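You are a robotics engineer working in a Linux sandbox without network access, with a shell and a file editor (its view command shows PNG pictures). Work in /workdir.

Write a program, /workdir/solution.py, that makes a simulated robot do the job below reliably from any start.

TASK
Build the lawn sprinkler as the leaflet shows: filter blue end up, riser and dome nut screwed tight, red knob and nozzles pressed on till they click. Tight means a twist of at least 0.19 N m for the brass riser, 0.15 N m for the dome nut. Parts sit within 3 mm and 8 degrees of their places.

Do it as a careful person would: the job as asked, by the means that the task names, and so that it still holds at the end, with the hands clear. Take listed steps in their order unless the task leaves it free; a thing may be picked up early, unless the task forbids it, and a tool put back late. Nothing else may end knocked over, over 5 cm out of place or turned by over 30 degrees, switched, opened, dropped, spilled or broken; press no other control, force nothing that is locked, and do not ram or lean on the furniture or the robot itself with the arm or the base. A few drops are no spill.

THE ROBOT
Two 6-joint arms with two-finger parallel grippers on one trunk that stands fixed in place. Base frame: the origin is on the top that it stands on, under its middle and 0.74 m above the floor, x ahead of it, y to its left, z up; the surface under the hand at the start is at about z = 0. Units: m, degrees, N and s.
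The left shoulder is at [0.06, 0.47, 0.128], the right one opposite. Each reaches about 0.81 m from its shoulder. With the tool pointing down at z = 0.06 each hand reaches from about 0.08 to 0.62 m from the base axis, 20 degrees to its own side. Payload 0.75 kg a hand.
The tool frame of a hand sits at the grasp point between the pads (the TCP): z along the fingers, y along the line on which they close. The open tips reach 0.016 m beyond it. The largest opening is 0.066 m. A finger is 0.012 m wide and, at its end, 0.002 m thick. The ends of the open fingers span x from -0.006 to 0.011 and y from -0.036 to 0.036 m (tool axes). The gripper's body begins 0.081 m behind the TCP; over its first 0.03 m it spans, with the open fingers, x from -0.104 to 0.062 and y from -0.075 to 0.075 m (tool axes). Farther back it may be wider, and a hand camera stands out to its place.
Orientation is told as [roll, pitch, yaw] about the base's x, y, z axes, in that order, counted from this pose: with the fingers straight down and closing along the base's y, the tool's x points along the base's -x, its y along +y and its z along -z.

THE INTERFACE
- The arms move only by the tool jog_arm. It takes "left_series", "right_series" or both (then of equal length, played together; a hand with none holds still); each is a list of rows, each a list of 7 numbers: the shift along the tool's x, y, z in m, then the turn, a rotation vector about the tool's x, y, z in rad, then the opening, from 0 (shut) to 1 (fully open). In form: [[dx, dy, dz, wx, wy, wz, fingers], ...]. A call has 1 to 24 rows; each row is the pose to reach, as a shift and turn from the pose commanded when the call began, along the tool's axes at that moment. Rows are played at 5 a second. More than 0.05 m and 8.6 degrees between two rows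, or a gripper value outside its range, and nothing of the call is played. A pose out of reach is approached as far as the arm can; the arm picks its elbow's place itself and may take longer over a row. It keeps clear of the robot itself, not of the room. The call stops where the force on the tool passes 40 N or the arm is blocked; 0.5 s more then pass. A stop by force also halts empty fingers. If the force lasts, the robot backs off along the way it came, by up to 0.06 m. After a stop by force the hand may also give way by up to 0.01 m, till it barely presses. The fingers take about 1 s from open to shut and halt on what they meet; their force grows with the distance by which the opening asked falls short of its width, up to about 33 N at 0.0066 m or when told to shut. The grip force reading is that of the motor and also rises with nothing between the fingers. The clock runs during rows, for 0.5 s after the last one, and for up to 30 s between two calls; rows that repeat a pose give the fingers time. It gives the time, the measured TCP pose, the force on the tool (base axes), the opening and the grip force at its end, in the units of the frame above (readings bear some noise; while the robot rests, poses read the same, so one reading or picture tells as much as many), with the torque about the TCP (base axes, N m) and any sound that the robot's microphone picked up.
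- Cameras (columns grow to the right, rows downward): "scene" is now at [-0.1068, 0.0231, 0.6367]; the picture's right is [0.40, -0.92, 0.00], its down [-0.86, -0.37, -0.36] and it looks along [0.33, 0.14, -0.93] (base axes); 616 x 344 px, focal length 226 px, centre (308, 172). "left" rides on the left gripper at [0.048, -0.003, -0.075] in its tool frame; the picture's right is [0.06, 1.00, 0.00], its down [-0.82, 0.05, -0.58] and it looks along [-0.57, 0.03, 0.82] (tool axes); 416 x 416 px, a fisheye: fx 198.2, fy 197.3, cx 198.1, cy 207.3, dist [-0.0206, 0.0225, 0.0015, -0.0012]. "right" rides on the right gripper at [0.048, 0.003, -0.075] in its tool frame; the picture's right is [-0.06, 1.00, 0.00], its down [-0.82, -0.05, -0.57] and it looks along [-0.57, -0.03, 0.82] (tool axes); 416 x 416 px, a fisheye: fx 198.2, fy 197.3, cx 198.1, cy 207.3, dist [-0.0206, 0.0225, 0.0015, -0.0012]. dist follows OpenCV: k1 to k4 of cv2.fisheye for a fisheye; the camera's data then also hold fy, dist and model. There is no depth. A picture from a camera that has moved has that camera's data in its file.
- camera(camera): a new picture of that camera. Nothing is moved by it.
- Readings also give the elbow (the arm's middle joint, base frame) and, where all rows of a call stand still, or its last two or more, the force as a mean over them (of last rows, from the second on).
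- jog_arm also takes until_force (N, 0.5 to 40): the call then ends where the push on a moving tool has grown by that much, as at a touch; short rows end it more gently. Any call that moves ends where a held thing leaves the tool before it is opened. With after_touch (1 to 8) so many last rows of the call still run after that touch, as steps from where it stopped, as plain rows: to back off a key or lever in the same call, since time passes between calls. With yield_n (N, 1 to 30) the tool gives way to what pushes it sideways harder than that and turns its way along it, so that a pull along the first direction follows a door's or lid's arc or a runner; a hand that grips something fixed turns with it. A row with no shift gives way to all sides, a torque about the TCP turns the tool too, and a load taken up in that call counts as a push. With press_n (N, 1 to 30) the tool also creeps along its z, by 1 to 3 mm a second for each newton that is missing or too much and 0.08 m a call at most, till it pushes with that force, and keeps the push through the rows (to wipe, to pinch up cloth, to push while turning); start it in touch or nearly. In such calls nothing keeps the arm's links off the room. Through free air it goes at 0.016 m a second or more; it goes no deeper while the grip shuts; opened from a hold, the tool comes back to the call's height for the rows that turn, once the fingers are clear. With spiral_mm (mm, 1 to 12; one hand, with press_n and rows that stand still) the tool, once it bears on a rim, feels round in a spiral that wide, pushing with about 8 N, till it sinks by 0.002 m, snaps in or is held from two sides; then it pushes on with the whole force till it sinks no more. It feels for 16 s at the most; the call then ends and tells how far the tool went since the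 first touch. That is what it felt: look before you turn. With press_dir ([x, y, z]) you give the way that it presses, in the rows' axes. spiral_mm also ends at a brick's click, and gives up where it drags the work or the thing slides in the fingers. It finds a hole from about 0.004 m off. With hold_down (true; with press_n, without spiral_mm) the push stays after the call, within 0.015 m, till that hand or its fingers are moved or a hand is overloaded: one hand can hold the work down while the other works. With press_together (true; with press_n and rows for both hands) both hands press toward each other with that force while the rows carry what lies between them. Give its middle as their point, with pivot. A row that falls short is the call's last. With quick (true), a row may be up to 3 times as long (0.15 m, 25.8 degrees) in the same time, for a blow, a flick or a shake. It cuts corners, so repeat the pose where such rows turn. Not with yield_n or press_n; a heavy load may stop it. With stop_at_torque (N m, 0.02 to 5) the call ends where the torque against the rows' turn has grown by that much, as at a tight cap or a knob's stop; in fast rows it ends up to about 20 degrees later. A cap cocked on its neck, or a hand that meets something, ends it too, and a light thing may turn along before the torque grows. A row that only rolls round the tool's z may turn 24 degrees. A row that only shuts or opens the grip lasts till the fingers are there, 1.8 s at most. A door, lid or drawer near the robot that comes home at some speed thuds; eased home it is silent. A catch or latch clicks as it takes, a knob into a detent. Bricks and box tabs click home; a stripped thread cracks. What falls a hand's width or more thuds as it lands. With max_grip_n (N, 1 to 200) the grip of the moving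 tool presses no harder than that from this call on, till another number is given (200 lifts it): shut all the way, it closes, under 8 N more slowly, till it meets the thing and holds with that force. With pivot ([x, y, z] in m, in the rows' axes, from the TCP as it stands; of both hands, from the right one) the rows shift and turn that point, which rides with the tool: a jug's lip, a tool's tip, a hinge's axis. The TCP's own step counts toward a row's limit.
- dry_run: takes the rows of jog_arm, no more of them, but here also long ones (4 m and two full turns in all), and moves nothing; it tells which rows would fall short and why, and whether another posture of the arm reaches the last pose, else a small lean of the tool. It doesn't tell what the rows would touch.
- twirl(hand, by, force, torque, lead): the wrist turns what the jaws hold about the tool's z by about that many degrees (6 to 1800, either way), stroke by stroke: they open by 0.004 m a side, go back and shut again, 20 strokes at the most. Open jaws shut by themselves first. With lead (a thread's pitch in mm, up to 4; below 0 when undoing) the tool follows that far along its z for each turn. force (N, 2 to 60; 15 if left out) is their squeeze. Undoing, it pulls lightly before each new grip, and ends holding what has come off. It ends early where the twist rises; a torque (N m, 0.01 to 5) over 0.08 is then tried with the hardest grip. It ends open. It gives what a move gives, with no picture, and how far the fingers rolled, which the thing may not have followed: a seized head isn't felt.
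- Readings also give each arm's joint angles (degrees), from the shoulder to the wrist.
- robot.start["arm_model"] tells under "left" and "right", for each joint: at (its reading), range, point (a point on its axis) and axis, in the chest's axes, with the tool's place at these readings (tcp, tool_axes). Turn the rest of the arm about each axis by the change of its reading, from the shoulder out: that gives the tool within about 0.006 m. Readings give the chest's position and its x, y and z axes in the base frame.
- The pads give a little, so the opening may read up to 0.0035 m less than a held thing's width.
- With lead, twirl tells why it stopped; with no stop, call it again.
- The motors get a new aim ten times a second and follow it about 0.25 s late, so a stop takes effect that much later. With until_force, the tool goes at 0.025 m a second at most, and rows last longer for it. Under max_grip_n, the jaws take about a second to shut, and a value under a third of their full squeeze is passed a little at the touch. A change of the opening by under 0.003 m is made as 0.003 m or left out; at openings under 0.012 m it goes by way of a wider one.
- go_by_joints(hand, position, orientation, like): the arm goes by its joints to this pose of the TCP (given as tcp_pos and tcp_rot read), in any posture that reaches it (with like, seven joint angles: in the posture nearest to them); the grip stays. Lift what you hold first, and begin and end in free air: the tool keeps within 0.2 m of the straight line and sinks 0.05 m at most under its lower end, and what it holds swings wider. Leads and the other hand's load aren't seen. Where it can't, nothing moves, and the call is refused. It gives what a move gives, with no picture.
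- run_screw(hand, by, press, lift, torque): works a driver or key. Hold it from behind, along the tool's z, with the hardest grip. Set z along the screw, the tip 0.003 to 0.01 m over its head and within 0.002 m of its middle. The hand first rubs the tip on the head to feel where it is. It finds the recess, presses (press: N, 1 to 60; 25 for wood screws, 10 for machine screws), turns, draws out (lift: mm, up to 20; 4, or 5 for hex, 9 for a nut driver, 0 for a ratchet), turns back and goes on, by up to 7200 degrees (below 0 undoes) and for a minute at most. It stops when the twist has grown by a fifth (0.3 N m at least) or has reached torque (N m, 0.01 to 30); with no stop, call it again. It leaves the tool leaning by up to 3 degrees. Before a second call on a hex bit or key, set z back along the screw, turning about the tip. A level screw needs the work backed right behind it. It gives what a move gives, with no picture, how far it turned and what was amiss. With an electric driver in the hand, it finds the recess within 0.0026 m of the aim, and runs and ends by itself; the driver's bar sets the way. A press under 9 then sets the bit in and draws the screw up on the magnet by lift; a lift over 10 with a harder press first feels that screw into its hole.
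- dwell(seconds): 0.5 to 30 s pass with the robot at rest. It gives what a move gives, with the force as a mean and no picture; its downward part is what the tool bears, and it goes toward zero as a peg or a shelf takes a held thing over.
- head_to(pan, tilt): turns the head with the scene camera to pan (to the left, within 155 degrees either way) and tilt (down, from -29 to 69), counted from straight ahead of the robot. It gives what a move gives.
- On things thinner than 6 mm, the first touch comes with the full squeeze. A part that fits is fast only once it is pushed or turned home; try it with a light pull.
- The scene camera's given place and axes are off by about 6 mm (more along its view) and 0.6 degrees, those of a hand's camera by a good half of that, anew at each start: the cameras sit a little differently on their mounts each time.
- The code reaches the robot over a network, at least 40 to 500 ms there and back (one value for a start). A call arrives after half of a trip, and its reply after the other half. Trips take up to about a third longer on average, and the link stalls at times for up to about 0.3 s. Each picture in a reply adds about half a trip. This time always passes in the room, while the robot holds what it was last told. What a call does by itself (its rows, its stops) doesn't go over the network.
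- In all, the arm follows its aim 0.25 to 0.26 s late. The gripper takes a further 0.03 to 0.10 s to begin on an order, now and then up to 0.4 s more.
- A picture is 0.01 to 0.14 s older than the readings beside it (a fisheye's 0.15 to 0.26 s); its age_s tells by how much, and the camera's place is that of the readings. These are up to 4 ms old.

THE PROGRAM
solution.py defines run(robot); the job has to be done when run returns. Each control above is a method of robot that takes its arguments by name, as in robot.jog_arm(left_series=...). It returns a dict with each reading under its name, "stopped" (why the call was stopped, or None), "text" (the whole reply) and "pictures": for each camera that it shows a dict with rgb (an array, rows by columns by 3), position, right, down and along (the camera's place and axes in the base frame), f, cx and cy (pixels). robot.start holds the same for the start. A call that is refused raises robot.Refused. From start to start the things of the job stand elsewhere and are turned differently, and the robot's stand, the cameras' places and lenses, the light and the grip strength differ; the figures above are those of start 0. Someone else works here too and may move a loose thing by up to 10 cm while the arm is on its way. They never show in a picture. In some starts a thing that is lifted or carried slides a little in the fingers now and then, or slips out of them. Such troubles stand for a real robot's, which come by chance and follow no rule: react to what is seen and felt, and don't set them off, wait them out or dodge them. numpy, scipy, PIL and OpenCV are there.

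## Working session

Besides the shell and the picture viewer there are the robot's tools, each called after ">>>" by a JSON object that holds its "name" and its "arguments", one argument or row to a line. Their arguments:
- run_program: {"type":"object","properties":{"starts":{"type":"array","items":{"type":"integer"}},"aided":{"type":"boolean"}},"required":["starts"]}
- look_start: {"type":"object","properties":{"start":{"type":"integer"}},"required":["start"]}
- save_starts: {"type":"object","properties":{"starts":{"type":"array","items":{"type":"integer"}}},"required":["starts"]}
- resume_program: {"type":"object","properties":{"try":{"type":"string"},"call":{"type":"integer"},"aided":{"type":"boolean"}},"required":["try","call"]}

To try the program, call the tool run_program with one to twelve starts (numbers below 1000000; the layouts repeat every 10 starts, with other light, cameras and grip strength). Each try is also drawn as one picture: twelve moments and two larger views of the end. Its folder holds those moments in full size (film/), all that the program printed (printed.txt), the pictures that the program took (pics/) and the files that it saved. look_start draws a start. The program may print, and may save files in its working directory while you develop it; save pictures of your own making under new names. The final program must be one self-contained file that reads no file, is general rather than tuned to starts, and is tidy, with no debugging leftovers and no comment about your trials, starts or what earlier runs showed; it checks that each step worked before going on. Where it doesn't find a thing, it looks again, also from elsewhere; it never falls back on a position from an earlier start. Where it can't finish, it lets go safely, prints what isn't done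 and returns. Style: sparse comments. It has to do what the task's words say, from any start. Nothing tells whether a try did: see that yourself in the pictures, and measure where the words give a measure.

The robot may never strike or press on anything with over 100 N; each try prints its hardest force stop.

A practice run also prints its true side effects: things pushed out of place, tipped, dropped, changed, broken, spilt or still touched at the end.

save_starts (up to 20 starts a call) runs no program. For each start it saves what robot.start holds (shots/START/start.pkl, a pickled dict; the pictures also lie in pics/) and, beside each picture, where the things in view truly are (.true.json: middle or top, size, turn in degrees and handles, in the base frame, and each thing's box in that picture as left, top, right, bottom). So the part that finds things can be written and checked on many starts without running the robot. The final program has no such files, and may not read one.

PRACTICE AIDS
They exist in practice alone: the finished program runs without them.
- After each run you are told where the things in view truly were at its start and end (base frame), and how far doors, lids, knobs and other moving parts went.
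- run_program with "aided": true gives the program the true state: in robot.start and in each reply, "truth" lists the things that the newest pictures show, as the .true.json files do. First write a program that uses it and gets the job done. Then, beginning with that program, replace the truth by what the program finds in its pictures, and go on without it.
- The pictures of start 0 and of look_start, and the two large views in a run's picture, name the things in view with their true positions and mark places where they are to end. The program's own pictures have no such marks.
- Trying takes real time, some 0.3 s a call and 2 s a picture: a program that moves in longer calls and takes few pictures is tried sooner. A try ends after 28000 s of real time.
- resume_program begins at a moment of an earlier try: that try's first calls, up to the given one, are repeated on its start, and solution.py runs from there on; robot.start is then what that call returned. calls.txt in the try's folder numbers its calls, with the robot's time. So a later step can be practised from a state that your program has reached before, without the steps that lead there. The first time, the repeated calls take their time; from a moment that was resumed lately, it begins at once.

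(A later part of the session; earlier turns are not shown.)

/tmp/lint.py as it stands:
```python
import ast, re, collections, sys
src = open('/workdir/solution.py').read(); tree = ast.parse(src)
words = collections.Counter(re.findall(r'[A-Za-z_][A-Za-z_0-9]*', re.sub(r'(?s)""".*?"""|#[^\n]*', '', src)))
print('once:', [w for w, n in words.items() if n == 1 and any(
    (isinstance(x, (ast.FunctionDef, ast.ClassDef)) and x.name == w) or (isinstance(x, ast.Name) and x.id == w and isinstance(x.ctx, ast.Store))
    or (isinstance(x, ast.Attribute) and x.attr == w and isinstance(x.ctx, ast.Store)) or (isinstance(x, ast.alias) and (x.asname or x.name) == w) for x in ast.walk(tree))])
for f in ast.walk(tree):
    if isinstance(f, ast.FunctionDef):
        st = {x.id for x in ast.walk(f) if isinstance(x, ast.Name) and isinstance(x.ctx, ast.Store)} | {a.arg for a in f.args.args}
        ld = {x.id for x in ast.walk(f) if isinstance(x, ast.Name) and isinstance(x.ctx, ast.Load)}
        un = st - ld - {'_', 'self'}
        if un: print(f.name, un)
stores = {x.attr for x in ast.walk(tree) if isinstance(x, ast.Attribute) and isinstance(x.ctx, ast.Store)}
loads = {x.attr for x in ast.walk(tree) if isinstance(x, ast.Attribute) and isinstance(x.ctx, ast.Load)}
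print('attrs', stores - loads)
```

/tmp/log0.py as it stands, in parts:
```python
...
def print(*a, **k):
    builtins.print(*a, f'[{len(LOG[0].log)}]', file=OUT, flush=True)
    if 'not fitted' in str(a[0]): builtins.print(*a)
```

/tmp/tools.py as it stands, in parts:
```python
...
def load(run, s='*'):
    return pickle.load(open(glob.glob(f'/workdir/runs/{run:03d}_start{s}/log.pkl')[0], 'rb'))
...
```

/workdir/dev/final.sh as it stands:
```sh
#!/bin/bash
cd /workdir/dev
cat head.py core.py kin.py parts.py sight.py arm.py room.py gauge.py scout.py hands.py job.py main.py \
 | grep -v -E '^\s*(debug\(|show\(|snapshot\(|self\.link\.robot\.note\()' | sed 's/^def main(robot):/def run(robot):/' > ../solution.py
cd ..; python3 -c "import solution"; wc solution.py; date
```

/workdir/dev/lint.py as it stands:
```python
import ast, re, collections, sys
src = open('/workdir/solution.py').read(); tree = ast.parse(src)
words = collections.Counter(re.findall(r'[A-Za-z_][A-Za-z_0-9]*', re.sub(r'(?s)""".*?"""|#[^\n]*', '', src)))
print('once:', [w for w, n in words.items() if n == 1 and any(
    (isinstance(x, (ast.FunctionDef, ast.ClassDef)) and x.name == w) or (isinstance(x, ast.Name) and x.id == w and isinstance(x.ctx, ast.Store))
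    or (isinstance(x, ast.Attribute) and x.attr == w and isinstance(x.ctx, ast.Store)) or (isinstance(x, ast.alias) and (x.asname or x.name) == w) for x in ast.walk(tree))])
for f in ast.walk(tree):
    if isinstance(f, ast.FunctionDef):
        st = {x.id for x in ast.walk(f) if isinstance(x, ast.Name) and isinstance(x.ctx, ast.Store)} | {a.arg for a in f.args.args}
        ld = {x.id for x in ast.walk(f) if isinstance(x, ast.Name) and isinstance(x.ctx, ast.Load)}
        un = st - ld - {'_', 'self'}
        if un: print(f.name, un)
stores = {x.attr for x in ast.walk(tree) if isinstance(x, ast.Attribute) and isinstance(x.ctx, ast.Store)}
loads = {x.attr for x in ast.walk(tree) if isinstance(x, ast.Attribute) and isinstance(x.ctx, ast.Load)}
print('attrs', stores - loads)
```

```bash
cd /workdir/dev; export PYTHONPATH=$PYTHONPATH:.; cat > s1.py <<'E'
from tools import *
import sys
L = load(int(sys.argv[1]), sys.argv[2])
for i in range(int(sys.argv[3]), int(sys.argv[4])):
    n, kw, r = L[i]
    if n == 'note': continue
    if n == 'camera':
        T = r.get('truth'); T = T if isinstance(T, list) else T['things']
        print(i, 'camera', [(t['name'][-4:], np.round(np.array(t['centre']) * 1000).astype(int).tolist(), int(t['yaw']), t['tilt']) for t in T if t['name'] in ('dome nut', 'sprinkler foot')]); continue
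    h = 'left' if 'left_series' in kw else 'right'
    rows = kw.get(h + '_series')
    if rows is None: print(i, n); continue
    print(i, h[0], len(rows), np.round(np.array(rows[-1][:3]) * 1000, 1), round(np.degrees(rows[-1][5])), {k[:8]: v for k, v in kw.items() if 'series' not in k and k != 'press_dir'}, np.round(np.array(r[h + '_tcp_pos']) * 1000, 1), np.round(r[h + '_tcp_rot'][:2], 1), 'Fz', r[h + '_wrist_force'][2], 'Mz', r[h + '_moment'][2], 'gap', r[h + '_finger_gap'], (r['stopped'] or '')[:20])
E
python3 s1.py 56 133 1515 1612 | cut -c1-170
```

```text
1515 l 13 [0. 0. 0.] 103 {'stop_at_': 0.12} [445.9  85.3 160. ] [-2.9 -1.7] Fz 4.9 Mz 0.06 gap 0.0274 
1516 l 13 [0. 0. 0.] 103 {'stop_at_': 0.12} [448.2  87.1 159.3] [ 2.5 -2.4] Fz 3.7 Mz 0.02 gap 0.0272 
1517 l 12 [0. 0. 0.] 95 {'stop_at_': 0.12} [449.7  84.6 158.8] [2.6 3.2] Fz 2.8 Mz 0.05 gap 0.027 
1518 l 4 [ 2.4 -0.9 -4.4] -1 {} [449.8  84.5 158.8] [2.6 3.3] Fz 4.1 Mz -0.03 gap 0.027 
1519 l 2 [0. 0. 0.] 0 {} [450.3  84.  159.4] [2.7 3.5] Fz -2.5 Mz -0.02 gap 0.054 
1520 l 7 [0. 0. 0.] -111 {} [450.7  83.8 159.2] [ 2.5 -3.7] Fz -0.2 Mz -0.02 gap 0.054 
1521 l 7 [0. 0. 0.] -111 {} [450.   83.4 160.6] [-4.4 -0.8] Fz -0.4 Mz -0.06 gap 0.054 
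1522 l 7 [0. 0. 0.] -79 {} [450.1  83.3 160.9] [-1.6  4.1] Fz -1.2 Mz -0.04 gap 0.054 
1524 l 2 [-5.2 -0.5 -7.7] 0 {} [448.8  84.9 160.6] [-1.3  3.6] Fz 0.5 Mz 0.03 gap 0.054 
1526 l 2 [0. 0. 0.] 0 {} [447.6  85.  160.6] [-1.1  3.6] Fz 1.0 Mz 0.02 gap 0.0266 
1527 l 4 [-0.5  2.   4.8] 0 {} [447.5  85.  160.6] [-1.1  3.7] Fz 0.1 Mz 0.05 gap 0.0266 
1528 l 13 [0. 0. 0.] 103 {'stop_at_': 0.12} [447.2  85.5 160. ] [-3.4 -1.7] Fz -0.2 Mz 0.08 gap 0.0266 
1529 l 13 [0. 0. 0.] 103 {'stop_at_': 0.12} [447.7  86.  159.9] [ 2.5 -3. ] Fz 0.4 Mz 0.04 gap 0.0268 
1530 l 12 [0. 0. 0.] 95 {'stop_at_': 0.12} [447.8  85.4 159.7] [2.8 2.8] Fz -0.2 Mz 0.07 gap 0.0268 
1531 l 4 [ 0.8  0.1 -5.4] 0 {} [447.9  85.4 159.8] [2.9 2.8] Fz -0.1 Mz 0.06 gap 0.0268 
1532 l 2 [0. 0. 0.] 0 {} [447.9  85.6 159.9] [2.9 2.8] Fz 1.5 Mz 0.04 gap 0.0547 
1533 l 7 [0. 0. 0.] -111 {} [447.3  86.3 160.1] [ 1.5 -3.5] Fz -0.2 Mz -0.03 gap 0.0547 
1534 l 7 [0. 0. 0.] -111 {} [448.   85.8 159.4] [-4.  -0.3] Fz 1.2 Mz -0.02 gap 0.0547 
1535 l 7 [0. 0. 0.] -79 {} [446.4  86.8 159.5] [-0.7  3.6] Fz -1.1 Mz -0.05 gap 0.0547 
1537 l 2 [ 3.6 -3.   7.1] 0 {} [449.9  83.7 162.5] [-1.3  4.4] Fz -3.1 Mz -0.05 gap 0.0547 
1539 l 2 [-3.   2.4 -7. ] 0 {} [448.8  84.5 160.7] [-1.  4.] Fz 1.4 Mz -0.03 gap 0.0547 
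1541 l 2 [0. 0. 0.] 0 {} [447.7  84.6 159. ] [-0.8  3.9] Fz 0.1 Mz -0.05 gap 0.0272 
1542 l 4 [-0.9  1.3  6.9] 0 {} [447.7  84.7 158.9] [-0.8  3.9] Fz 1.3 Mz 0.06 gap 0.0272 
1543 l 13 [0. 0. 0.] 103 {'stop_at_': 0.12} [446.3  85.8 158.3] [-3.6 -1.3] Fz 0.2 Mz 0.07 gap 0.0272 stopped in row 13 (l
1544 go_by_joints
1545 l 4 [ 2.3  3.9 23.4] 0 {} [446.4  85.7 158.1] [-3.4 -1.4] Fz 12.7 Mz 0.09 gap 0.0272 
1546 l 4 [0. 0. 0.] 2 {} [446.2  85.7 157.8] [-3.3 -1.4] Fz 10.2 Mz 0.21 gap 0.0272 
1547 l 4 [0. 0. 0.] 1 {} [446.4  85.5 157.5] [-3.3 -1.5] Fz 15.1 Mz 0.21 gap 0.0272 
1548 l 4 [0. 0. 0.] 1 {} [446.3  85.6 157.4] [-3.3 -1.5] Fz 12.8 Mz 0.26 gap 0.0272 
1549 l 4 [0. 0. 0.] 1 {} [446.3  85.6 156.7] [-3.3 -1.6] Fz 13.8 Mz 0.26 gap 0.0272 
1550 l 4 [0. 0. 0.] 1 {} [446.2  85.7 156.6] [-3.2 -1.7] Fz 10.9 Mz 0.27 gap 0.0272 
1551 l 4 [0. 0. 0.] 1 {} [446.2  85.7 156.6] [-3.2 -1.7] Fz 10.8 Mz 0.29 gap 0.0272 
1552 l 4 [0. 0. 0.] 1 {} [445.6  85.8 156. ] [-3.1 -1.6] Fz 14.2 Mz 0.27 gap 0.027 
1553 l 4 [0. 0. 0.] 1 {} [445.3  85.9 155.8] [-3.1 -1.6] Fz 11.0 Mz 0.21 gap 0.027 
1554 l 4 [0. 0. 0.] 1 {} [443.9  86.1 154.6] [-2.9 -1.2] Fz 8.2 Mz 0.08 gap 0.0262 
1555 l 4 [0. 0. 0.] 3 {} [443.5  86.6 153.8] [-2.7 -1. ] Fz 8.3 Mz 0.03 gap 0.026 
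1556 l 4 [0. 0. 0.] 3 {} [443.2  86.7 153. ] [-2.4 -1. ] Fz 13.2 Mz 0.02 gap 0.0256 
1557 l 4 [0. 0. 0.] 3 {} [442.9  87.2 152.6] [-2.2 -1. ] Fz 9.6 Mz 0.11 gap 0.0255 
1558 l 4 [0. 0. 0.] 2 {} [442.9  87.4 152.1] [-2.2 -1. ] Fz 11.2 Mz 0.16 gap 0.0253 
1559 l 4 [0. 0. 0.] 2 {} [442.8  87.6 151.7] [-2.1 -1. ] Fz 11.6 Mz 0.21 gap 0.0253 
1560 l 4 [0. 0. 0.] 1 {} [442.8  87.7 151.6] [-2.1 -1. ] Fz 10.3 Mz 0.21 gap 0.0253 
1561 l 4 [0. 0. 0.] 1 {} [442.5  88.1 151.4] [-2. -1.] Fz 10.7 Mz 0.23 gap 0.0251 
1562 l 4 [0. 0. 0.] 1 {} [442.4  88.2 151.3] [-2.  -0.9] Fz 8.3 Mz 0.21 gap 0.0251 
1563 l 4 [0. 0. 0.] 1 {} [442.3  88.4 151.1] [-1.9 -0.9] Fz 7.2 Mz 0.19 gap 0.0251 
1564 l 4 [0. 0. 0.] 1 {} [442.1  88.6 150.9] [-1.8 -0.6] Fz 6.7 Mz 0.15 gap 0.0249 
1565 l 4 [0. 0. 0.] 2 {} [442.   88.7 150.7] [-1.9 -0.8] Fz 13.1 Mz 0.26 gap 0.0247 
1566 l 4 [0. 0. 0.] 1 {} [442.   88.9 150.7] [-1.8 -0.8] Fz 8.9 Mz 0.25 gap 0.0247 
1567 l 4 [0. 0. 0.] 1 {} [442.1  89.  150.6] [-1.8 -0.8] Fz 10.5 Mz 0.29 gap 0.0247 
1568 l 4 [  2.6  -1.2 -15.9] -1 {} [442.   89.  150.8] [-1.8 -0.8] Fz -0.2 Mz 0.14 gap 0.0247 
1569 l 4 [ 0.1 -0.1 -0.2] 0 {} [442.   89.  150.8] [-1.8 -0.8] Fz 0.2 Mz 0.11 gap 0.0247 
1570 l 2 [0. 0. 0.] 0 {} [442.2  88.9 150.9] [-1.8 -0.9] Fz -0.5 Mz 0.03 gap 0.0547 
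1571 l 10 [0. 0. 0.] -120 {} [441.8  88.5 150.9] [0.2 2.1] Fz -0.3 Mz -0.01 gap 0.0547 
1573 l 2 [ 0.6 -4.4 -2.9] 0 {} [443.5  86.8 158.8] [-0.2  2.5] Fz -2.0 Mz -0.02 gap 0.0547 
1575 l 2 [-0.1 -1.2 -1.3] 0 {} [444.3  86.2 160.1] [-0.2  2.5] Fz -2.9 Mz -0.01 gap 0.0547 
1577 l 2 [-0.5 -0.7 -0.4] 0 {} [445.1  86.9 160.1] [-0.2  2.5] Fz -1.0 Mz 0.02 gap 0.0547 
1579 l 2 [0. 0. 0.] 0 {} [448.1  88.5 160.7] [-0.4  2.7] Fz -0.4 Mz 0.01 gap 0.027 
1580 l 4 [-1.7 -0.7 11.1] 0 {} [448.2  88.4 160.6] [-0.4  2.7] Fz 9.8 Mz 0.04 gap 0.027 
1581 l 19 [0. 0. 0.] 149 {'stop_at_': 0.12} [448.3  88.9 160.3] [-0.4  2.6] Fz -4.9 Mz -0.22 gap 0.0272 stopped in row 2 (le
1582 go_by_joints
1583 l 4 [-3.   1.9 23.2] 0 {} [448.4  88.7 160.1] [-0.4  2.6] Fz 13.0 Mz -0.04 gap 0.027 
1584 l 4 [0. 0. 0.] 4 {} [448.9  88.8 159.1] [-0.3  2.4] Fz 12.2 Mz 0.15 gap 0.0272 
1585 l 4 [0. 0. 0.] 2 {} [448.9  88.9 158.8] [-0.4  2.4] Fz 11.1 Mz 0.23 gap 0.0272 
1586 l 4 [0. 0. 0.] 1 {} [449.   88.9 158.6] [-0.4  2.4] Fz 10.9 Mz 0.26 gap 0.0272 
1587 l 4 [0. 0. 0.] 1 {} [449.   88.6 158.2] [-0.5  2.4] Fz 15.0 Mz 0.19 gap 0.0272 
1588 l 4 [0. 0. 0.] 1 {} [449.1  88.6 157.8] [-0.5  2.4] Fz 12.2 Mz 0.2 gap 0.0272 
1589 l 4 [0. 0. 0.] 1 {} [449.1  88.3 157.5] [-0.6  2.4] Fz 13.3 Mz 0.15 gap 0.0272 
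1590 l 4 [0. 0. 0.] 2 {} [449.1  88.3 157.1] [-0.7  2.4] Fz 9.5 Mz 0.21 gap 0.0272 
1591 l 4 [0. 0. 0.] 1 {} [449.3  88.6 156.9] [-0.7  2.3] Fz 8.6 Mz 0.2 gap 0.0272 
1592 l 4 [0. 0. 0.] 1 {} [449.4  88.6 156.7] [-0.7  2.3] Fz 8.8 Mz 0.16 gap 0.0272 
1593 l 4 [0. 0. 0.] 2 {} [449.5  88.7 156.5] [-0.7  2.3] Fz 6.3 Mz 0.13 gap 0.0272 
1594 l 4 [0. 0. 0.] 2 {} [449.6  88.7 156.2] [-0.8  2.2] Fz 8.3 Mz 0.11 gap 0.0272 
1595 l 4 [0. 0. 0.] 2 {} [449.9  88.9 156. ] [-0.9  2.2] Fz 9.0 Mz 0.13 gap 0.0272 
1596 l 4 [0. 0. 0.] 2 {} [450.1  89.1 155.6] [-0.9  2.1] Fz 7.9 Mz 0.02 gap 0.0268 
1597 l 4 [0. 0. 0.] 3 {} [450.4  89.4 155.2] [-1.  2.] Fz 5.6 Mz 0.01 gap 0.0264 
1598 l 4 [0. 0. 0.] 3 {} [450.8  89.4 154.7] [-1.1  1.9] Fz 5.4 Mz -0.01 gap 0.026 
1599 l 4 [0. 0. 0.] 4 {} [451.2  89.5 154.1] [-1.2  1.7] Fz 4.4 Mz 0.0 gap 0.0255 
1600 l 4 [0. 0. 0.] 4 {} [451.6  89.4 153.7] [-1.3  1.8] Fz 9.9 Mz 0.31 gap 0.0253 
1601 l 4 [ -1.5  -4.4 -16.9] -1 {} [451.6  89.5 153.9] [-1.4  1.8] Fz 0.0 Mz 0.09 gap 0.0253 
1602 l 2 [0. 0. 0.] 0 {} [451.7  89.2 154.1] [-1.5  1.9] Fz -0.2 Mz -0.01 gap 0.0403 
1603 l 8 [ -1.4  -1.9 -31.8] 0 {} [451.9  89.4 190.9] [-1.5  1.8] Fz -2.0 Mz -0.03 gap 0.0403 
1604 l 10 [ 39.3  58.  -50.9] 20 {} [385.2  98.8 235. ] [-15.4 -36. ] Fz 1.3 Mz 0.0 gap 0.0659 
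1605 camera [('foot', [466, 99, 23], 34, 0), (' nut', [449, 88, 151], 75, 0)]
```

```bash
cd /workdir/dev; export PYTHONPATH=$PYTHONPATH:.; ./final.sh; python3 lint.py; awk 'length>120' ../solution.py; grep -nE "debug|note\(|truth|snapshot|show\(" ../solution.py; cp ../solution.py final_v4.txt
```

```text
  2294  13805 112214 solution.py
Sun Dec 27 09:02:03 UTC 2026
once: []
contour {'o'}
slip_on {'seat', 'step'}
attrs set()
```

>>> {"name": "run_program", "arguments": {
  "starts": [140,141,142,143,144,145,146,147,148,149]
}}

```text
start 140: the program ran to its end; ended at 2065 s after 1243 calls; force stops 0; side effects: none; picture: runs/057_start140/film.png
truly, at the start (base frame, m): sprinkler foot middle [0.157, 0.073, 0.023], turned -90.0 degrees; water filter middle [0.09, -0.241, 0.018], turned -89.0 degrees; nylon bush middle [0.354, -0.164, 0.018], turned 108.0 degrees; nylon bush middle [0.339, -0.117, 0.018], turned 108.0 degrees; sprinkler rotor middle [0.313, 0.336, 0.016], turned -76.0 degrees; brass riser middle [0.03, -0.11, 0.013], turned -17.0 degrees; spray nozzle middle [0.278, 0.195, 0.008], turned -6.0 degrees; spray nozzle middle [0.196, 0.524, 0.008], turned 153.0 degrees; spray nozzle middle [0.201, 0.211, 0.008], turned 16.0 degrees; dome nut middle [0.346, 0.085, 0.012], turned -105.0 degrees; flow knob middle [0.216, -0.259, 0.008], turned -132.0 degrees; parts board middle [0.338, -0.115, 0.01], turned 108.0 degrees
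truly, at the end (base frame, m): sprinkler foot middle [0.205, 0.073, 0.023], turned -91.0 degrees; nylon bush middle [0.205, 0.095, 0.134], turned 77.0 degrees; sprinkler rotor middle [0.21, 0.111, 0.118], turned -19.0 degrees; brass riser middle [0.205, 0.094, 0.091], turned 119.0 degrees; spray nozzle middle [0.227, 0.159, 0.137], turned 1.0 degrees; spray nozzle middle [0.138, 0.082, 0.137], turned 44.0 degrees; spray nozzle middle [0.249, 0.043, 0.137], turned -1.0 degrees; dome nut middle [0.205, 0.094, 0.151], turned 106.0 degrees; flow knob middle [0.205, 0.032, 0.044], turned -174.0 degrees
the red knob is in place
the filter is in place
the riser is in place
the bush is in place
the rotor is in place
the bush is in place
the dome nut is in place
the nozzle is in place
the nozzle is in place
the nozzle is in place
the sprinkler is built

start 141: the program ran to its end; ended at 2040 s after 1153 calls; force stops 0; side effects: none; picture: runs/057_start141/film.png
truly, at the start (base frame, m): sprinkler foot middle [0.347, 0.125, 0.023], turned 134.0 degrees; water filter middle [0.439, -0.097, 0.018], turned 47.0 degrees; nylon bush middle [0.17, -0.082, 0.018], turned 35.0 degrees; nylon bush middle [0.211, -0.054, 0.018], turned 35.0 degrees; sprinkler rotor middle [0.52, 0.339, 0.016], turned 32.0 degrees; brass riser middle [0.547, 0.035, 0.013], turned -88.0 degrees; spray nozzle middle [0.483, 0.183, 0.008], turned 161.0 degrees; spray nozzle middle [0.479, -0.01, 0.008], turned 53.0 degrees; spray nozzle middle [0.596, 0.22, 0.008], turned 158.0 degrees; dome nut middle [0.419, -0.041, 0.012], turned -31.0 degrees; flow knob middle [0.387, -0.13, 0.008], turned -137.0 degrees; leaflet middle [0.227, 0.3, 0.133], turned 58.0 degrees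; parts board middle [0.213, -0.052, 0.01], turned 35.0 degrees
truly, at the end (base frame, m): sprinkler foot middle [0.348, 0.125, 0.023], turned 134.0 degrees; sprinkler rotor middle [0.374, 0.097, 0.118], turned -134.0 degrees; brass riser middle [0.362, 0.11, 0.091], turned -117.0 degrees; spray nozzle middle [0.297, 0.09, 0.137], turned 70.0 degrees; spray nozzle middle [0.378, 0.175, 0.137], turned 61.0 degrees; spray nozzle middle [0.411, 0.062, 0.137], turned 73.0 degrees; dome nut middle [0.362, 0.11, 0.151], turned -18.0 degrees; flow knob middle [0.319, 0.155, 0.044], turned -140.0 degrees
the red knob is in place
the filter is in place
the riser is in place
the bush is in place
the rotor is in place
the bush is in place
the dome nut is in place
the nozzle is in place
the nozzle is in place
the nozzle is in place
the sprinkler is built

start 142: the program ran to its end; ended at 2997 s after 1484 calls; force stops 0; side effects: none; picture: runs/057_start142/film.png
truly, at the start (base frame, m): sprinkler foot middle [0.296, 0.021, 0.023], turned 43.0 degrees; water filter middle [0.681, -0.211, 0.018], turned -162.0 degrees; nylon bush middle [0.628, -0.181, 0.018], turned 96.0 degrees; nylon bush middle [0.623, -0.132, 0.018], turned 96.0 degrees; sprinkler rotor middle [0.11, 0.235, 0.016], turned -124.0 degrees; brass riser middle [0.376, -0.125, 0.013], turned -168.0 degrees; spray nozzle middle [0.486, 0.055, 0.008], turned -156.0 degrees; spray nozzle middle [0.387, 0.159, 0.008], turned -126.0 degrees; spray nozzle middle [0.138, 0.115, 0.008], turned 35.0 degrees; dome nut middle [0.52, -0.396, 0.012], turned -43.0 degrees; flow knob middle [0.461, -0.276, 0.008], turned 24.0 degrees; parts board middle [0.622, -0.13, 0.01], turned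 96.0 degrees; leaflet middle [0.176, -0.263, 0.133], turned 144.0 degrees
truly, at the end (base frame, m): sprinkler foot middle [0.296, 0.021, 0.023], turned 43.0 degrees; sprinkler rotor middle [0.288, -0.008, 0.118], turned -153.0 degrees; brass riser middle [0.28, 0.007, 0.091], turned 180.0 degrees; spray nozzle middle [0.213, 0.01, 0.137], turned 40.0 degrees; spray nozzle middle [0.317, 0.064, 0.137], turned 3.0 degrees; spray nozzle middle [0.311, -0.053, 0.137], turned -7.0 degrees; dome nut middle [0.28, 0.007, 0.151], turned 130.0 degrees; flow knob middle [0.326, 0.049, 0.044], turned 23.0 degrees
the red knob is in place
the filter is in place
the right arm was held up: stopped in row 4 (right hand): the held thing left the tool; the commanded pose is now the measured one
the riser is in place
the bush is not home
the bush was not found
the bush was not found
the bush is in place
the rotor is not where it was
the rotor is in place
the bush is in place
the right arm was held up: stopped in row 6 (right hand): the held thing left the tool; the commanded pose is now the measured one
the dome nut is in place
the nozzle is in place
the nozzle is in place
the nozzle is in place
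the sprinkler is built

start 143: the program ran to its end; ended at 2333 s after 1234 calls; force stops 0; side effects: none; picture: runs/057_start143/film.png
truly, at the start (base frame, m): sprinkler foot middle [0.492, 0.08, 0.023], turned 46.0 degrees; water filter middle [0.457, -0.297, 0.018], turned -145.0 degrees; nylon bush middle [0.564, -0.182, 0.018], turned 109.0 degrees; nylon bush middle [0.548, -0.135, 0.018], turned 109.0 degrees; sprinkler rotor middle [0.097, 0.114, 0.016], turned 140.0 degrees; brass riser middle [0.374, -0.136, 0.013], turned -65.0 degrees; spray nozzle middle [0.291, 0.295, 0.008], turned -30.0 degrees; spray nozzle middle [0.075, 0.234, 0.008], turned -43.0 degrees; spray nozzle middle [0.313, 0.107, 0.008], turned -23.0 degrees; dome nut middle [0.526, -0.283, 0.012], turned 86.0 degrees; flow knob middle [0.406, -0.236, 0.008], turned 100.0 degrees; leaflet middle [0.257, -0.372, 0.133], turned 130.0 degrees; parts board middle [0.547, -0.133, 0.01], turned 109.0 degrees
truly, at the end (base frame, m): sprinkler foot middle [0.458, 0.102, 0.023], turned 38.0 degrees; nylon bush middle [0.442, 0.089, 0.134], turned -169.0 degrees; sprinkler rotor middle [0.458, 0.083, 0.118], turned -110.0 degrees; brass riser middle [0.442, 0.089, 0.091], turned -121.0 degrees; spray nozzle middle [0.39, 0.045, 0.137], turned 55.0 degrees; spray nozzle middle [0.431, 0.156, 0.137], turned -115.0 degrees; spray nozzle middle [0.506, 0.065, 0.137], turned 137.0 degrees; dome nut middle [0.442, 0.089, 0.151], turned -53.0 degrees; flow knob middle [0.49, 0.128, 0.044], turned 157.0 degrees; leaflet middle [0.257, -0.372, 0.133], turned 130.0 degrees
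the red knob is in place
the filter is in place
the riser is in place
the bush is in place
the rotor is in place
the bush is in place
the dome nut is not where it was
the dome nut is in place
the nozzle is in place
the nozzle is in place
the nozzle is in place
the sprinkler is built

start 144: the program ran to its end; ended at 1965 s after 1193 calls; force stops 0; side effects: none; picture: runs/057_start144/film.png
truly, at the start (base frame, m): sprinkler foot middle [0.418, 0.098, 0.023], turned 34.0 degrees; water filter middle [0.279, 0.137, 0.007], turned -26.0 degrees; nylon bush middle [0.22, -0.199, 0.018], turned 35.0 degrees; nylon bush middle [0.261, -0.17, 0.018], turned 35.0 degrees; sprinkler rotor middle [0.5, 0.338, 0.016], turned 36.0 degrees; brass riser middle [0.278, -0.008, 0.013], turned -57.0 degrees; spray nozzle middle [0.43, -0.111, 0.008], turned 7.0 degrees; spray nozzle middle [0.658, 0.294, 0.008], turned -145.0 degrees; spray nozzle middle [0.662, 0.212, 0.008], turned 27.0 degrees; dome nut middle [0.176, -0.021, 0.012], turned 37.0 degrees; flow knob middle [0.191, 0.107, 0.008], turned -102.0 degrees; parts board middle [0.263, -0.169, 0.01], turned 35.0 degrees
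truly, at the end (base frame, m): sprinkler foot middle [0.418, 0.1, 0.023], turned 35.0 degrees; nylon bush middle [0.401, 0.087, 0.134], turned 96.0 degrees; sprinkler rotor middle [0.418, 0.089, 0.118], turned -84.0 degrees; brass riser middle [0.401, 0.088, 0.091], turned 166.0 degrees; spray nozzle middle [0.373, 0.025, 0.137], turned -2.0 degrees; spray nozzle middle [0.469, 0.094, 0.137], turned 42.0 degrees; spray nozzle middle [0.361, 0.142, 0.137], turned 117.0 degrees; dome nut middle [0.401, 0.088, 0.151], turned 7.0 degrees; flow knob middle [0.452, 0.123, 0.044], turned -40.0 degrees
the red knob is in place
the filter is in place
the riser is in place
the bush is in place
the rotor is in place
the bush is in place
the dome nut is in place
the nozzle is in place
the nozzle is in place
the nozzle is in place
the sprinkler is built

start 145: the program ran to its end; ended at 2035 s after 1163 calls; force stops 0; side effects: none; picture: runs/057_start145/film.png
truly, at the start (base frame, m): sprinkler foot middle [0.318, 0.022, 0.023], turned -44.0 degrees; water filter middle [0.299, -0.126, 0.018], turned -99.0 degrees; nylon bush middle [0.531, -0.18, 0.018], turned 127.0 degrees; nylon bush middle [0.501, -0.139, 0.018], turned 127.0 degrees; sprinkler rotor middle [0.133, 0.171, 0.016], turned -128.0 degrees; brass riser middle [0.518, -0.263, 0.013], turned -54.0 degrees; spray nozzle middle [0.16, 0.34, 0.008], turned 23.0 degrees; spray nozzle middle [0.075, 0.01, 0.008], turned -69.0 degrees; spray nozzle middle [0.099, 0.345, 0.008], turned 23.0 degrees; dome nut middle [0.598, -0.139, 0.012], turned 161.0 degrees; flow knob middle [0.397, -0.219, 0.008], turned -31.0 degrees; leaflet middle [0.183, -0.297, 0.133], turned 150.0 degrees
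truly, at the end (base frame, m): sprinkler foot middle [0.317, 0.022, 0.023], turned -44.0 degrees; nylon bush middle [0.302, 0.037, 0.134], turned 168.0 degrees; sprinkler rotor middle [0.317, 0.031, 0.118], turned -113.0 degrees; brass riser middle [0.302, 0.037, 0.091], turned -120.0 degrees; spray nozzle middle [0.248, -0.004, 0.137], turned 54.0 degrees; spray nozzle middle [0.293, 0.105, 0.137], turned -34.0 degrees; spray nozzle middle [0.364, 0.011, 0.137], turned 121.0 degrees; dome nut middle [0.302, 0.037, 0.151], turned 172.0 degrees; flow knob middle [0.347, -0.007, 0.044], turned -112.0 degrees
the red knob is in place
the filter is in place
the riser is in place
the bush is in place
the rotor is in place
the bush is in place
the dome nut is in place
the nozzle is in place
the nozzle is in place
the nozzle is in place
the sprinkler is built

start 146: the program ran to its end; ended at 2205 s after 1142 calls; force stops 0; side effects: none; picture: runs/057_start146/film.png
truly, at the start (base frame, m): sprinkler foot middle [0.191, 0.141, 0.023], turned -138.0 degrees; water filter middle [0.287, 0.236, 0.018], turned 124.0 degrees; nylon bush middle [0.398, 0.469, 0.018], turned -112.0 degrees; nylon bush middle [0.38, 0.423, 0.018], turned -112.0 degrees; sprinkler rotor middle [0.028, -0.174, 0.016], turned 146.0 degrees; brass riser middle [0.141, 0.334, 0.013], turned -4.0 degrees; spray nozzle middle [0.037, 0.165, 0.008], turned -126.0 degrees; spray nozzle middle [-0.019, 0.211, 0.008], turned 99.0 degrees; spray nozzle middle [0.093, -0.022, 0.008], turned -139.0 degrees; dome nut middle [0.191, 0.42, 0.012], turned -55.0 degrees; flow knob middle [0.442, 0.353, 0.008], turned 166.0 degrees; parts board middle [0.379, 0.421, 0.01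], turned -112.0 degrees; leaflet middle [0.525, 0.07, 0.133], turned -151.0 degrees
truly, at the end (base frame, m): sprinkler foot middle [0.194, 0.14, 0.023], turned -140.0 degrees; sprinkler rotor middle [0.194, 0.153, 0.118], turned 92.0 degrees; brass riser middle [0.21, 0.154, 0.091], turned 180.0 degrees; spray nozzle middle [0.242, 0.214, 0.137], turned 28.0 degrees; spray nozzle middle [0.247, 0.096, 0.137], turned 56.0 degrees; spray nozzle middle [0.143, 0.151, 0.137], turned 32.0 degrees; dome nut middle [0.21, 0.154, 0.151], turned 69.0 degrees; flow knob middle [0.163, 0.114, 0.044], turned -154.0 degrees
the left arm was held up: stopped in row 9 (left hand): the held thing left the tool; the commanded pose is now the measured one
the red knob is in place
the filter is in place
the riser is in place
the bush is in place
the rotor is in place
the bush is in place
the dome nut is in place
the nozzle is not where it was
the nozzle is in place
the nozzle is in place
the nozzle is in place
the sprinkler is built

start 147: the program ran to its end; ended at 1712 s after 1036 calls; force stops 0; side effects: none; picture: runs/057_start147/film.png
truly, at the start (base frame, m): sprinkler foot middle [0.302, -0.095, 0.023], turned 24.0 degrees; water filter middle [0.163, -0.352, 0.018], turned 169.0 degrees; nylon bush middle [0.219, -0.385, 0.018], turned 84.0 degrees; nylon bush middle [0.225, -0.335, 0.018], turned 84.0 degrees; sprinkler rotor middle [0.068, 0.188, 0.016], turned 74.0 degrees; brass riser middle [0.076, -0.098, 0.013], turned 77.0 degrees; spray nozzle middle [0.219, 0.138, 0.008], turned -140.0 degrees; spray nozzle middle [0.127, 0.073, 0.008], turned 66.0 degrees; spray nozzle middle [0.203, 0.298, 0.008], turned 24.0 degrees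; dome nut middle [0.252, -0.472, 0.012], turned 35.0 degrees; flow knob middle [0.299, -0.384, 0.008], turned 164.0 degrees; parts board middle [0.225, -0.333, 0.01], turned 84.0 degrees
truly, at the end (base frame, m): sprinkler foot middle [0.301, -0.095, 0.023], turned 24.0 degrees; sprinkler rotor middle [0.273, -0.119, 0.118], turned 151.0 degrees; brass riser middle [0.282, -0.104, 0.091], turned -173.0 degrees; spray nozzle middle [0.248, -0.163, 0.137], turned 27.0 degrees; spray nozzle middle [0.348, -0.103, 0.137], turned -59.0 degrees; spray nozzle middle [0.246, -0.046, 0.137], turned 27.0 degrees; dome nut middle [0.282, -0.104, 0.151], turned -57.0 degrees; flow knob middle [0.338, -0.078, 0.044], turned 160.0 degrees
the red knob is in place
the filter is in place
the riser is in place
the bush is in place
the rotor is in place
the bush is in place
the dome nut is in place
the nozzle is in place
the nozzle is in place
the nozzle is in place
the sprinkler is built

start 148: the program ran to its end; ended at 1939 s after 1227 calls; force stops 0; side effects: none; picture: runs/057_start148/film.png
truly, at the start (base frame, m): sprinkler foot middle [0.291, 0.113, 0.023], turned -103.0 degrees; water filter middle [0.038, -0.141, 0.018], turned -26.0 degrees; nylon bush middle [0.108, -0.168, 0.018], turned 92.0 degrees; nylon bush middle [0.107, -0.118, 0.018], turned 92.0 degrees; sprinkler rotor middle [0.009, 0.271, 0.016], turned 147.0 degrees; brass riser middle [0.287, -0.371, 0.013], turned -149.0 degrees; spray nozzle middle [0.215, 0.282, 0.008], turned 121.0 degrees; spray nozzle middle [0.06, 0.124, 0.008], turned -175.0 degrees; spray nozzle middle [0.321, 0.274, 0.008], turned 87.0 degrees; dome nut middle [0.193, -0.333, 0.012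], turned 75.0 degrees; flow knob middle [-0.008, -0.297, 0.008], turned 178.0 degrees
truly, at the end (base frame, m): sprinkler foot middle [0.29, 0.114, 0.023], turned -103.0 degrees; nylon bush middle [0.295, 0.135, 0.134], turned 119.0 degrees; sprinkler rotor middle [0.294, 0.118, 0.118], turned 177.0 degrees; brass riser middle [0.295, 0.134, 0.091], turned 120.0 degrees; spray nozzle middle [0.238, 0.172, 0.137], turned 66.0 degrees; spray nozzle middle [0.291, 0.067, 0.137], turned 20.0 degrees; spray nozzle middle [0.355, 0.165, 0.137], turned 91.0 degrees; dome nut middle [0.295, 0.134, 0.151], turned -46.0 degrees; flow knob middle [0.281, 0.074, 0.044], turned 129.0 degrees
the red knob is in place
the filter is in place
the riser is in place
the bush is in place
the rotor is in place
the bush is in place
the dome nut is not where it was
the dome nut is in place
the nozzle is in place
the nozzle is in place
the nozzle is in place
the sprinkler is built

start 149: the program ran to its end; ended at 2026 s after 1161 calls; force stops 0; side effects: none; picture: runs/057_start149/film.png
truly, at the start (base frame, m): sprinkler foot middle [0.392, 0.111, 0.023], turned 42.0 degrees; water filter middle [0.517, -0.015, 0.018], turned -118.0 degrees; nylon bush middle [0.146, -0.129, 0.018], turned 73.0 degrees; nylon bush middle [0.161, -0.081, 0.018], turned 73.0 degrees; sprinkler rotor middle [0.479, 0.415, 0.016], turned -113.0 degrees; brass riser middle [0.149, -0.26, 0.013], turned 157.0 degrees; spray nozzle middle [0.609, 0.204, 0.008], turned 141.0 degrees; spray nozzle middle [0.315, 0.211, 0.008], turned 143.0 degrees; spray nozzle middle [0.663, 0.076, 0.008], turned 43.0 degrees; dome nut middle [0.47, 0.007, 0.012], turned -120.0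 degrees; flow knob middle [0.203, 0.071, 0.008], turned 150.0 degrees; parts board middle [0.161, -0.079, 0.01], turned 73.0 degrees; leaflet middle [0.142, 0.254, 0.133], turned 38.0 degrees
truly, at the end (base frame, m): sprinkler foot middle [0.34, 0.111, 0.023], turned 42.0 degrees; nylon bush middle [0.324, 0.096, 0.134], turned -14.0 degrees; sprinkler rotor middle [0.326, 0.113, 0.118], turned -7.0 degrees; brass riser middle [0.324, 0.097, 0.091], turned -179.0 degrees; spray nozzle middle [0.379, 0.055, 0.137], turned 109.0 degrees; spray nozzle middle [0.262, 0.07, 0.137], turned 51.0 degrees; spray nozzle middle [0.333, 0.163, 0.137], turned -137.0 degrees; dome nut middle [0.324, 0.097, 0.151], turned -144.0 degrees; flow knob middle [0.37, 0.138, 0.044], turned 171.0 degrees
the red knob is in place
the filter is in place
the riser is in place
the bush is in place
the rotor is in place
the bush is in place
the dome nut is in place
the nozzle is in place
the nozzle is in place
the nozzle is in place
the sprinkler is built
```

View /workdir/runs/057_start142/film.png

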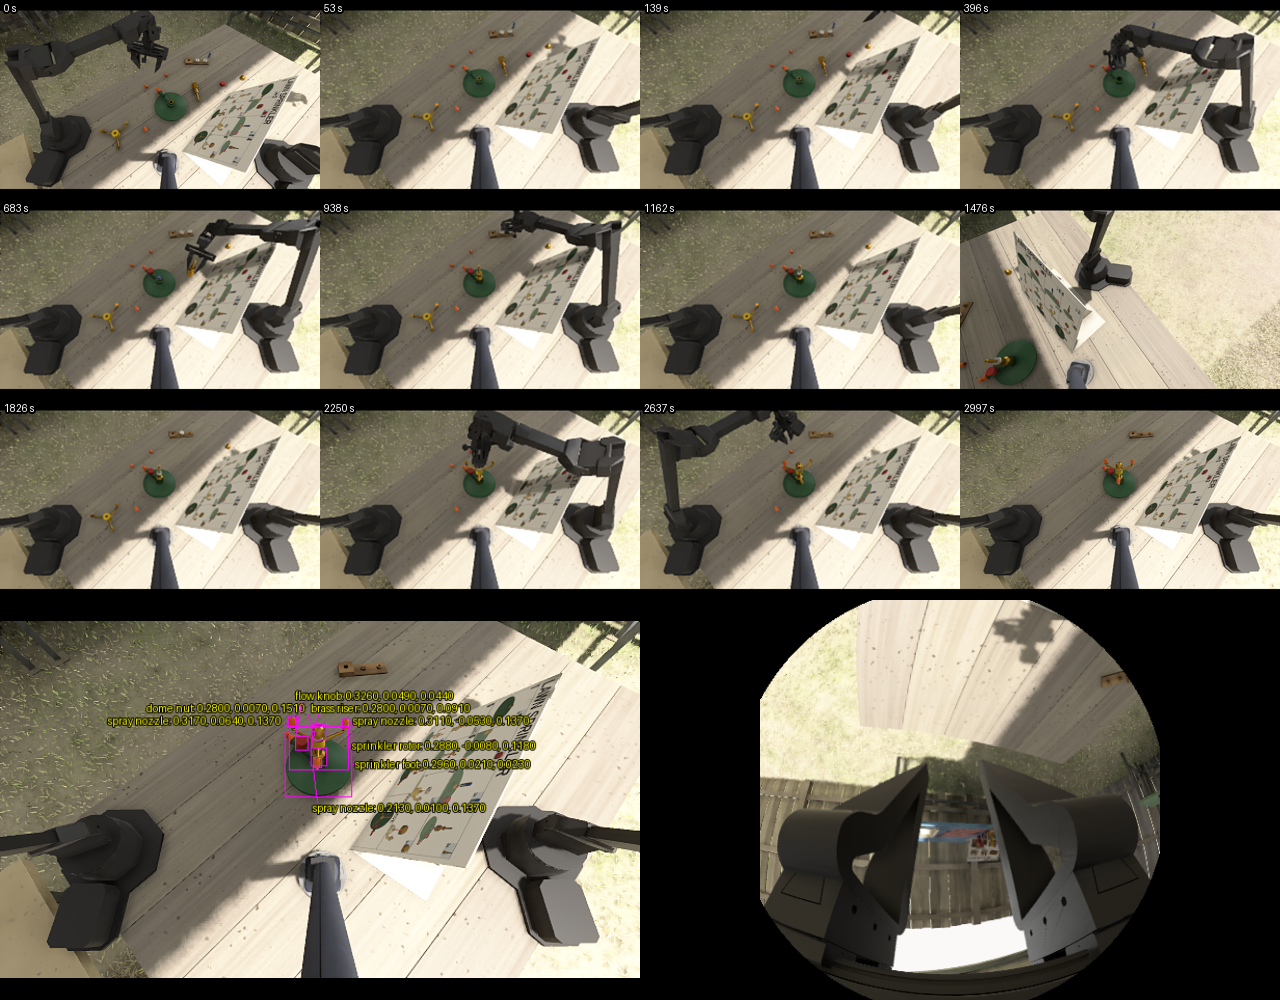

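```bash
cd /workdir/runs/057_start142; ls; ls pics | wc -l; head -5 calls.txt; cat ../../dev/pics.py; grep -n -i "left the tool" calls.txt | cut -c1-200
```

```text
calls.txt
film
film.png
pics
printed.txt
solution.py
508
1 1.0 s go_by_joints
2 1.9 s go_by_joints
3 2.1 s camera
4 4.1 s head_to
5 4.3 s camera
"""usage: pics.py folder t0 t1 [cols] -> /tmp/a.png, crops of the hand pictures taken in that time"""
from tools import *
import sys, os
d = sys.argv[1]; t0, t1 = map(float, sys.argv[2:4])
times = [float(l.split()[1]) for l in open(d + '/calls.txt') if l.split()[-1] == 'camera']
files = sorted([f for f in os.listdir(d + '/pics') if f.endswith('png') and not f.startswith('000')], key=lambda f: int(f.split('_')[0]))
ims = []
for t, f in zip(times, files):
    if t0 <= t <= t1 and 'scene' not in f:
        im = cv2.imread(d + '/pics/' + f)[::-1, ::-1, ::-1][110:350, 98:338]
        im = up(im, 0.85); cv2.putText(im, f'{t:.0f} {f[:-4]}', (3, 13), 0, 0.45, (255, 255, 255)); ims.append(im)
print(len(times), len(files), len(ims)); grid(ims, int(sys.argv[4]) if len(sys.argv) > 4 else 7)
```

```bash
cd /workdir/dev; export PYTHONPATH=$PYTHONPATH:.; python3 pics.py ../runs/057_start142 930 1130 6
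```

```text
251 251 15
```

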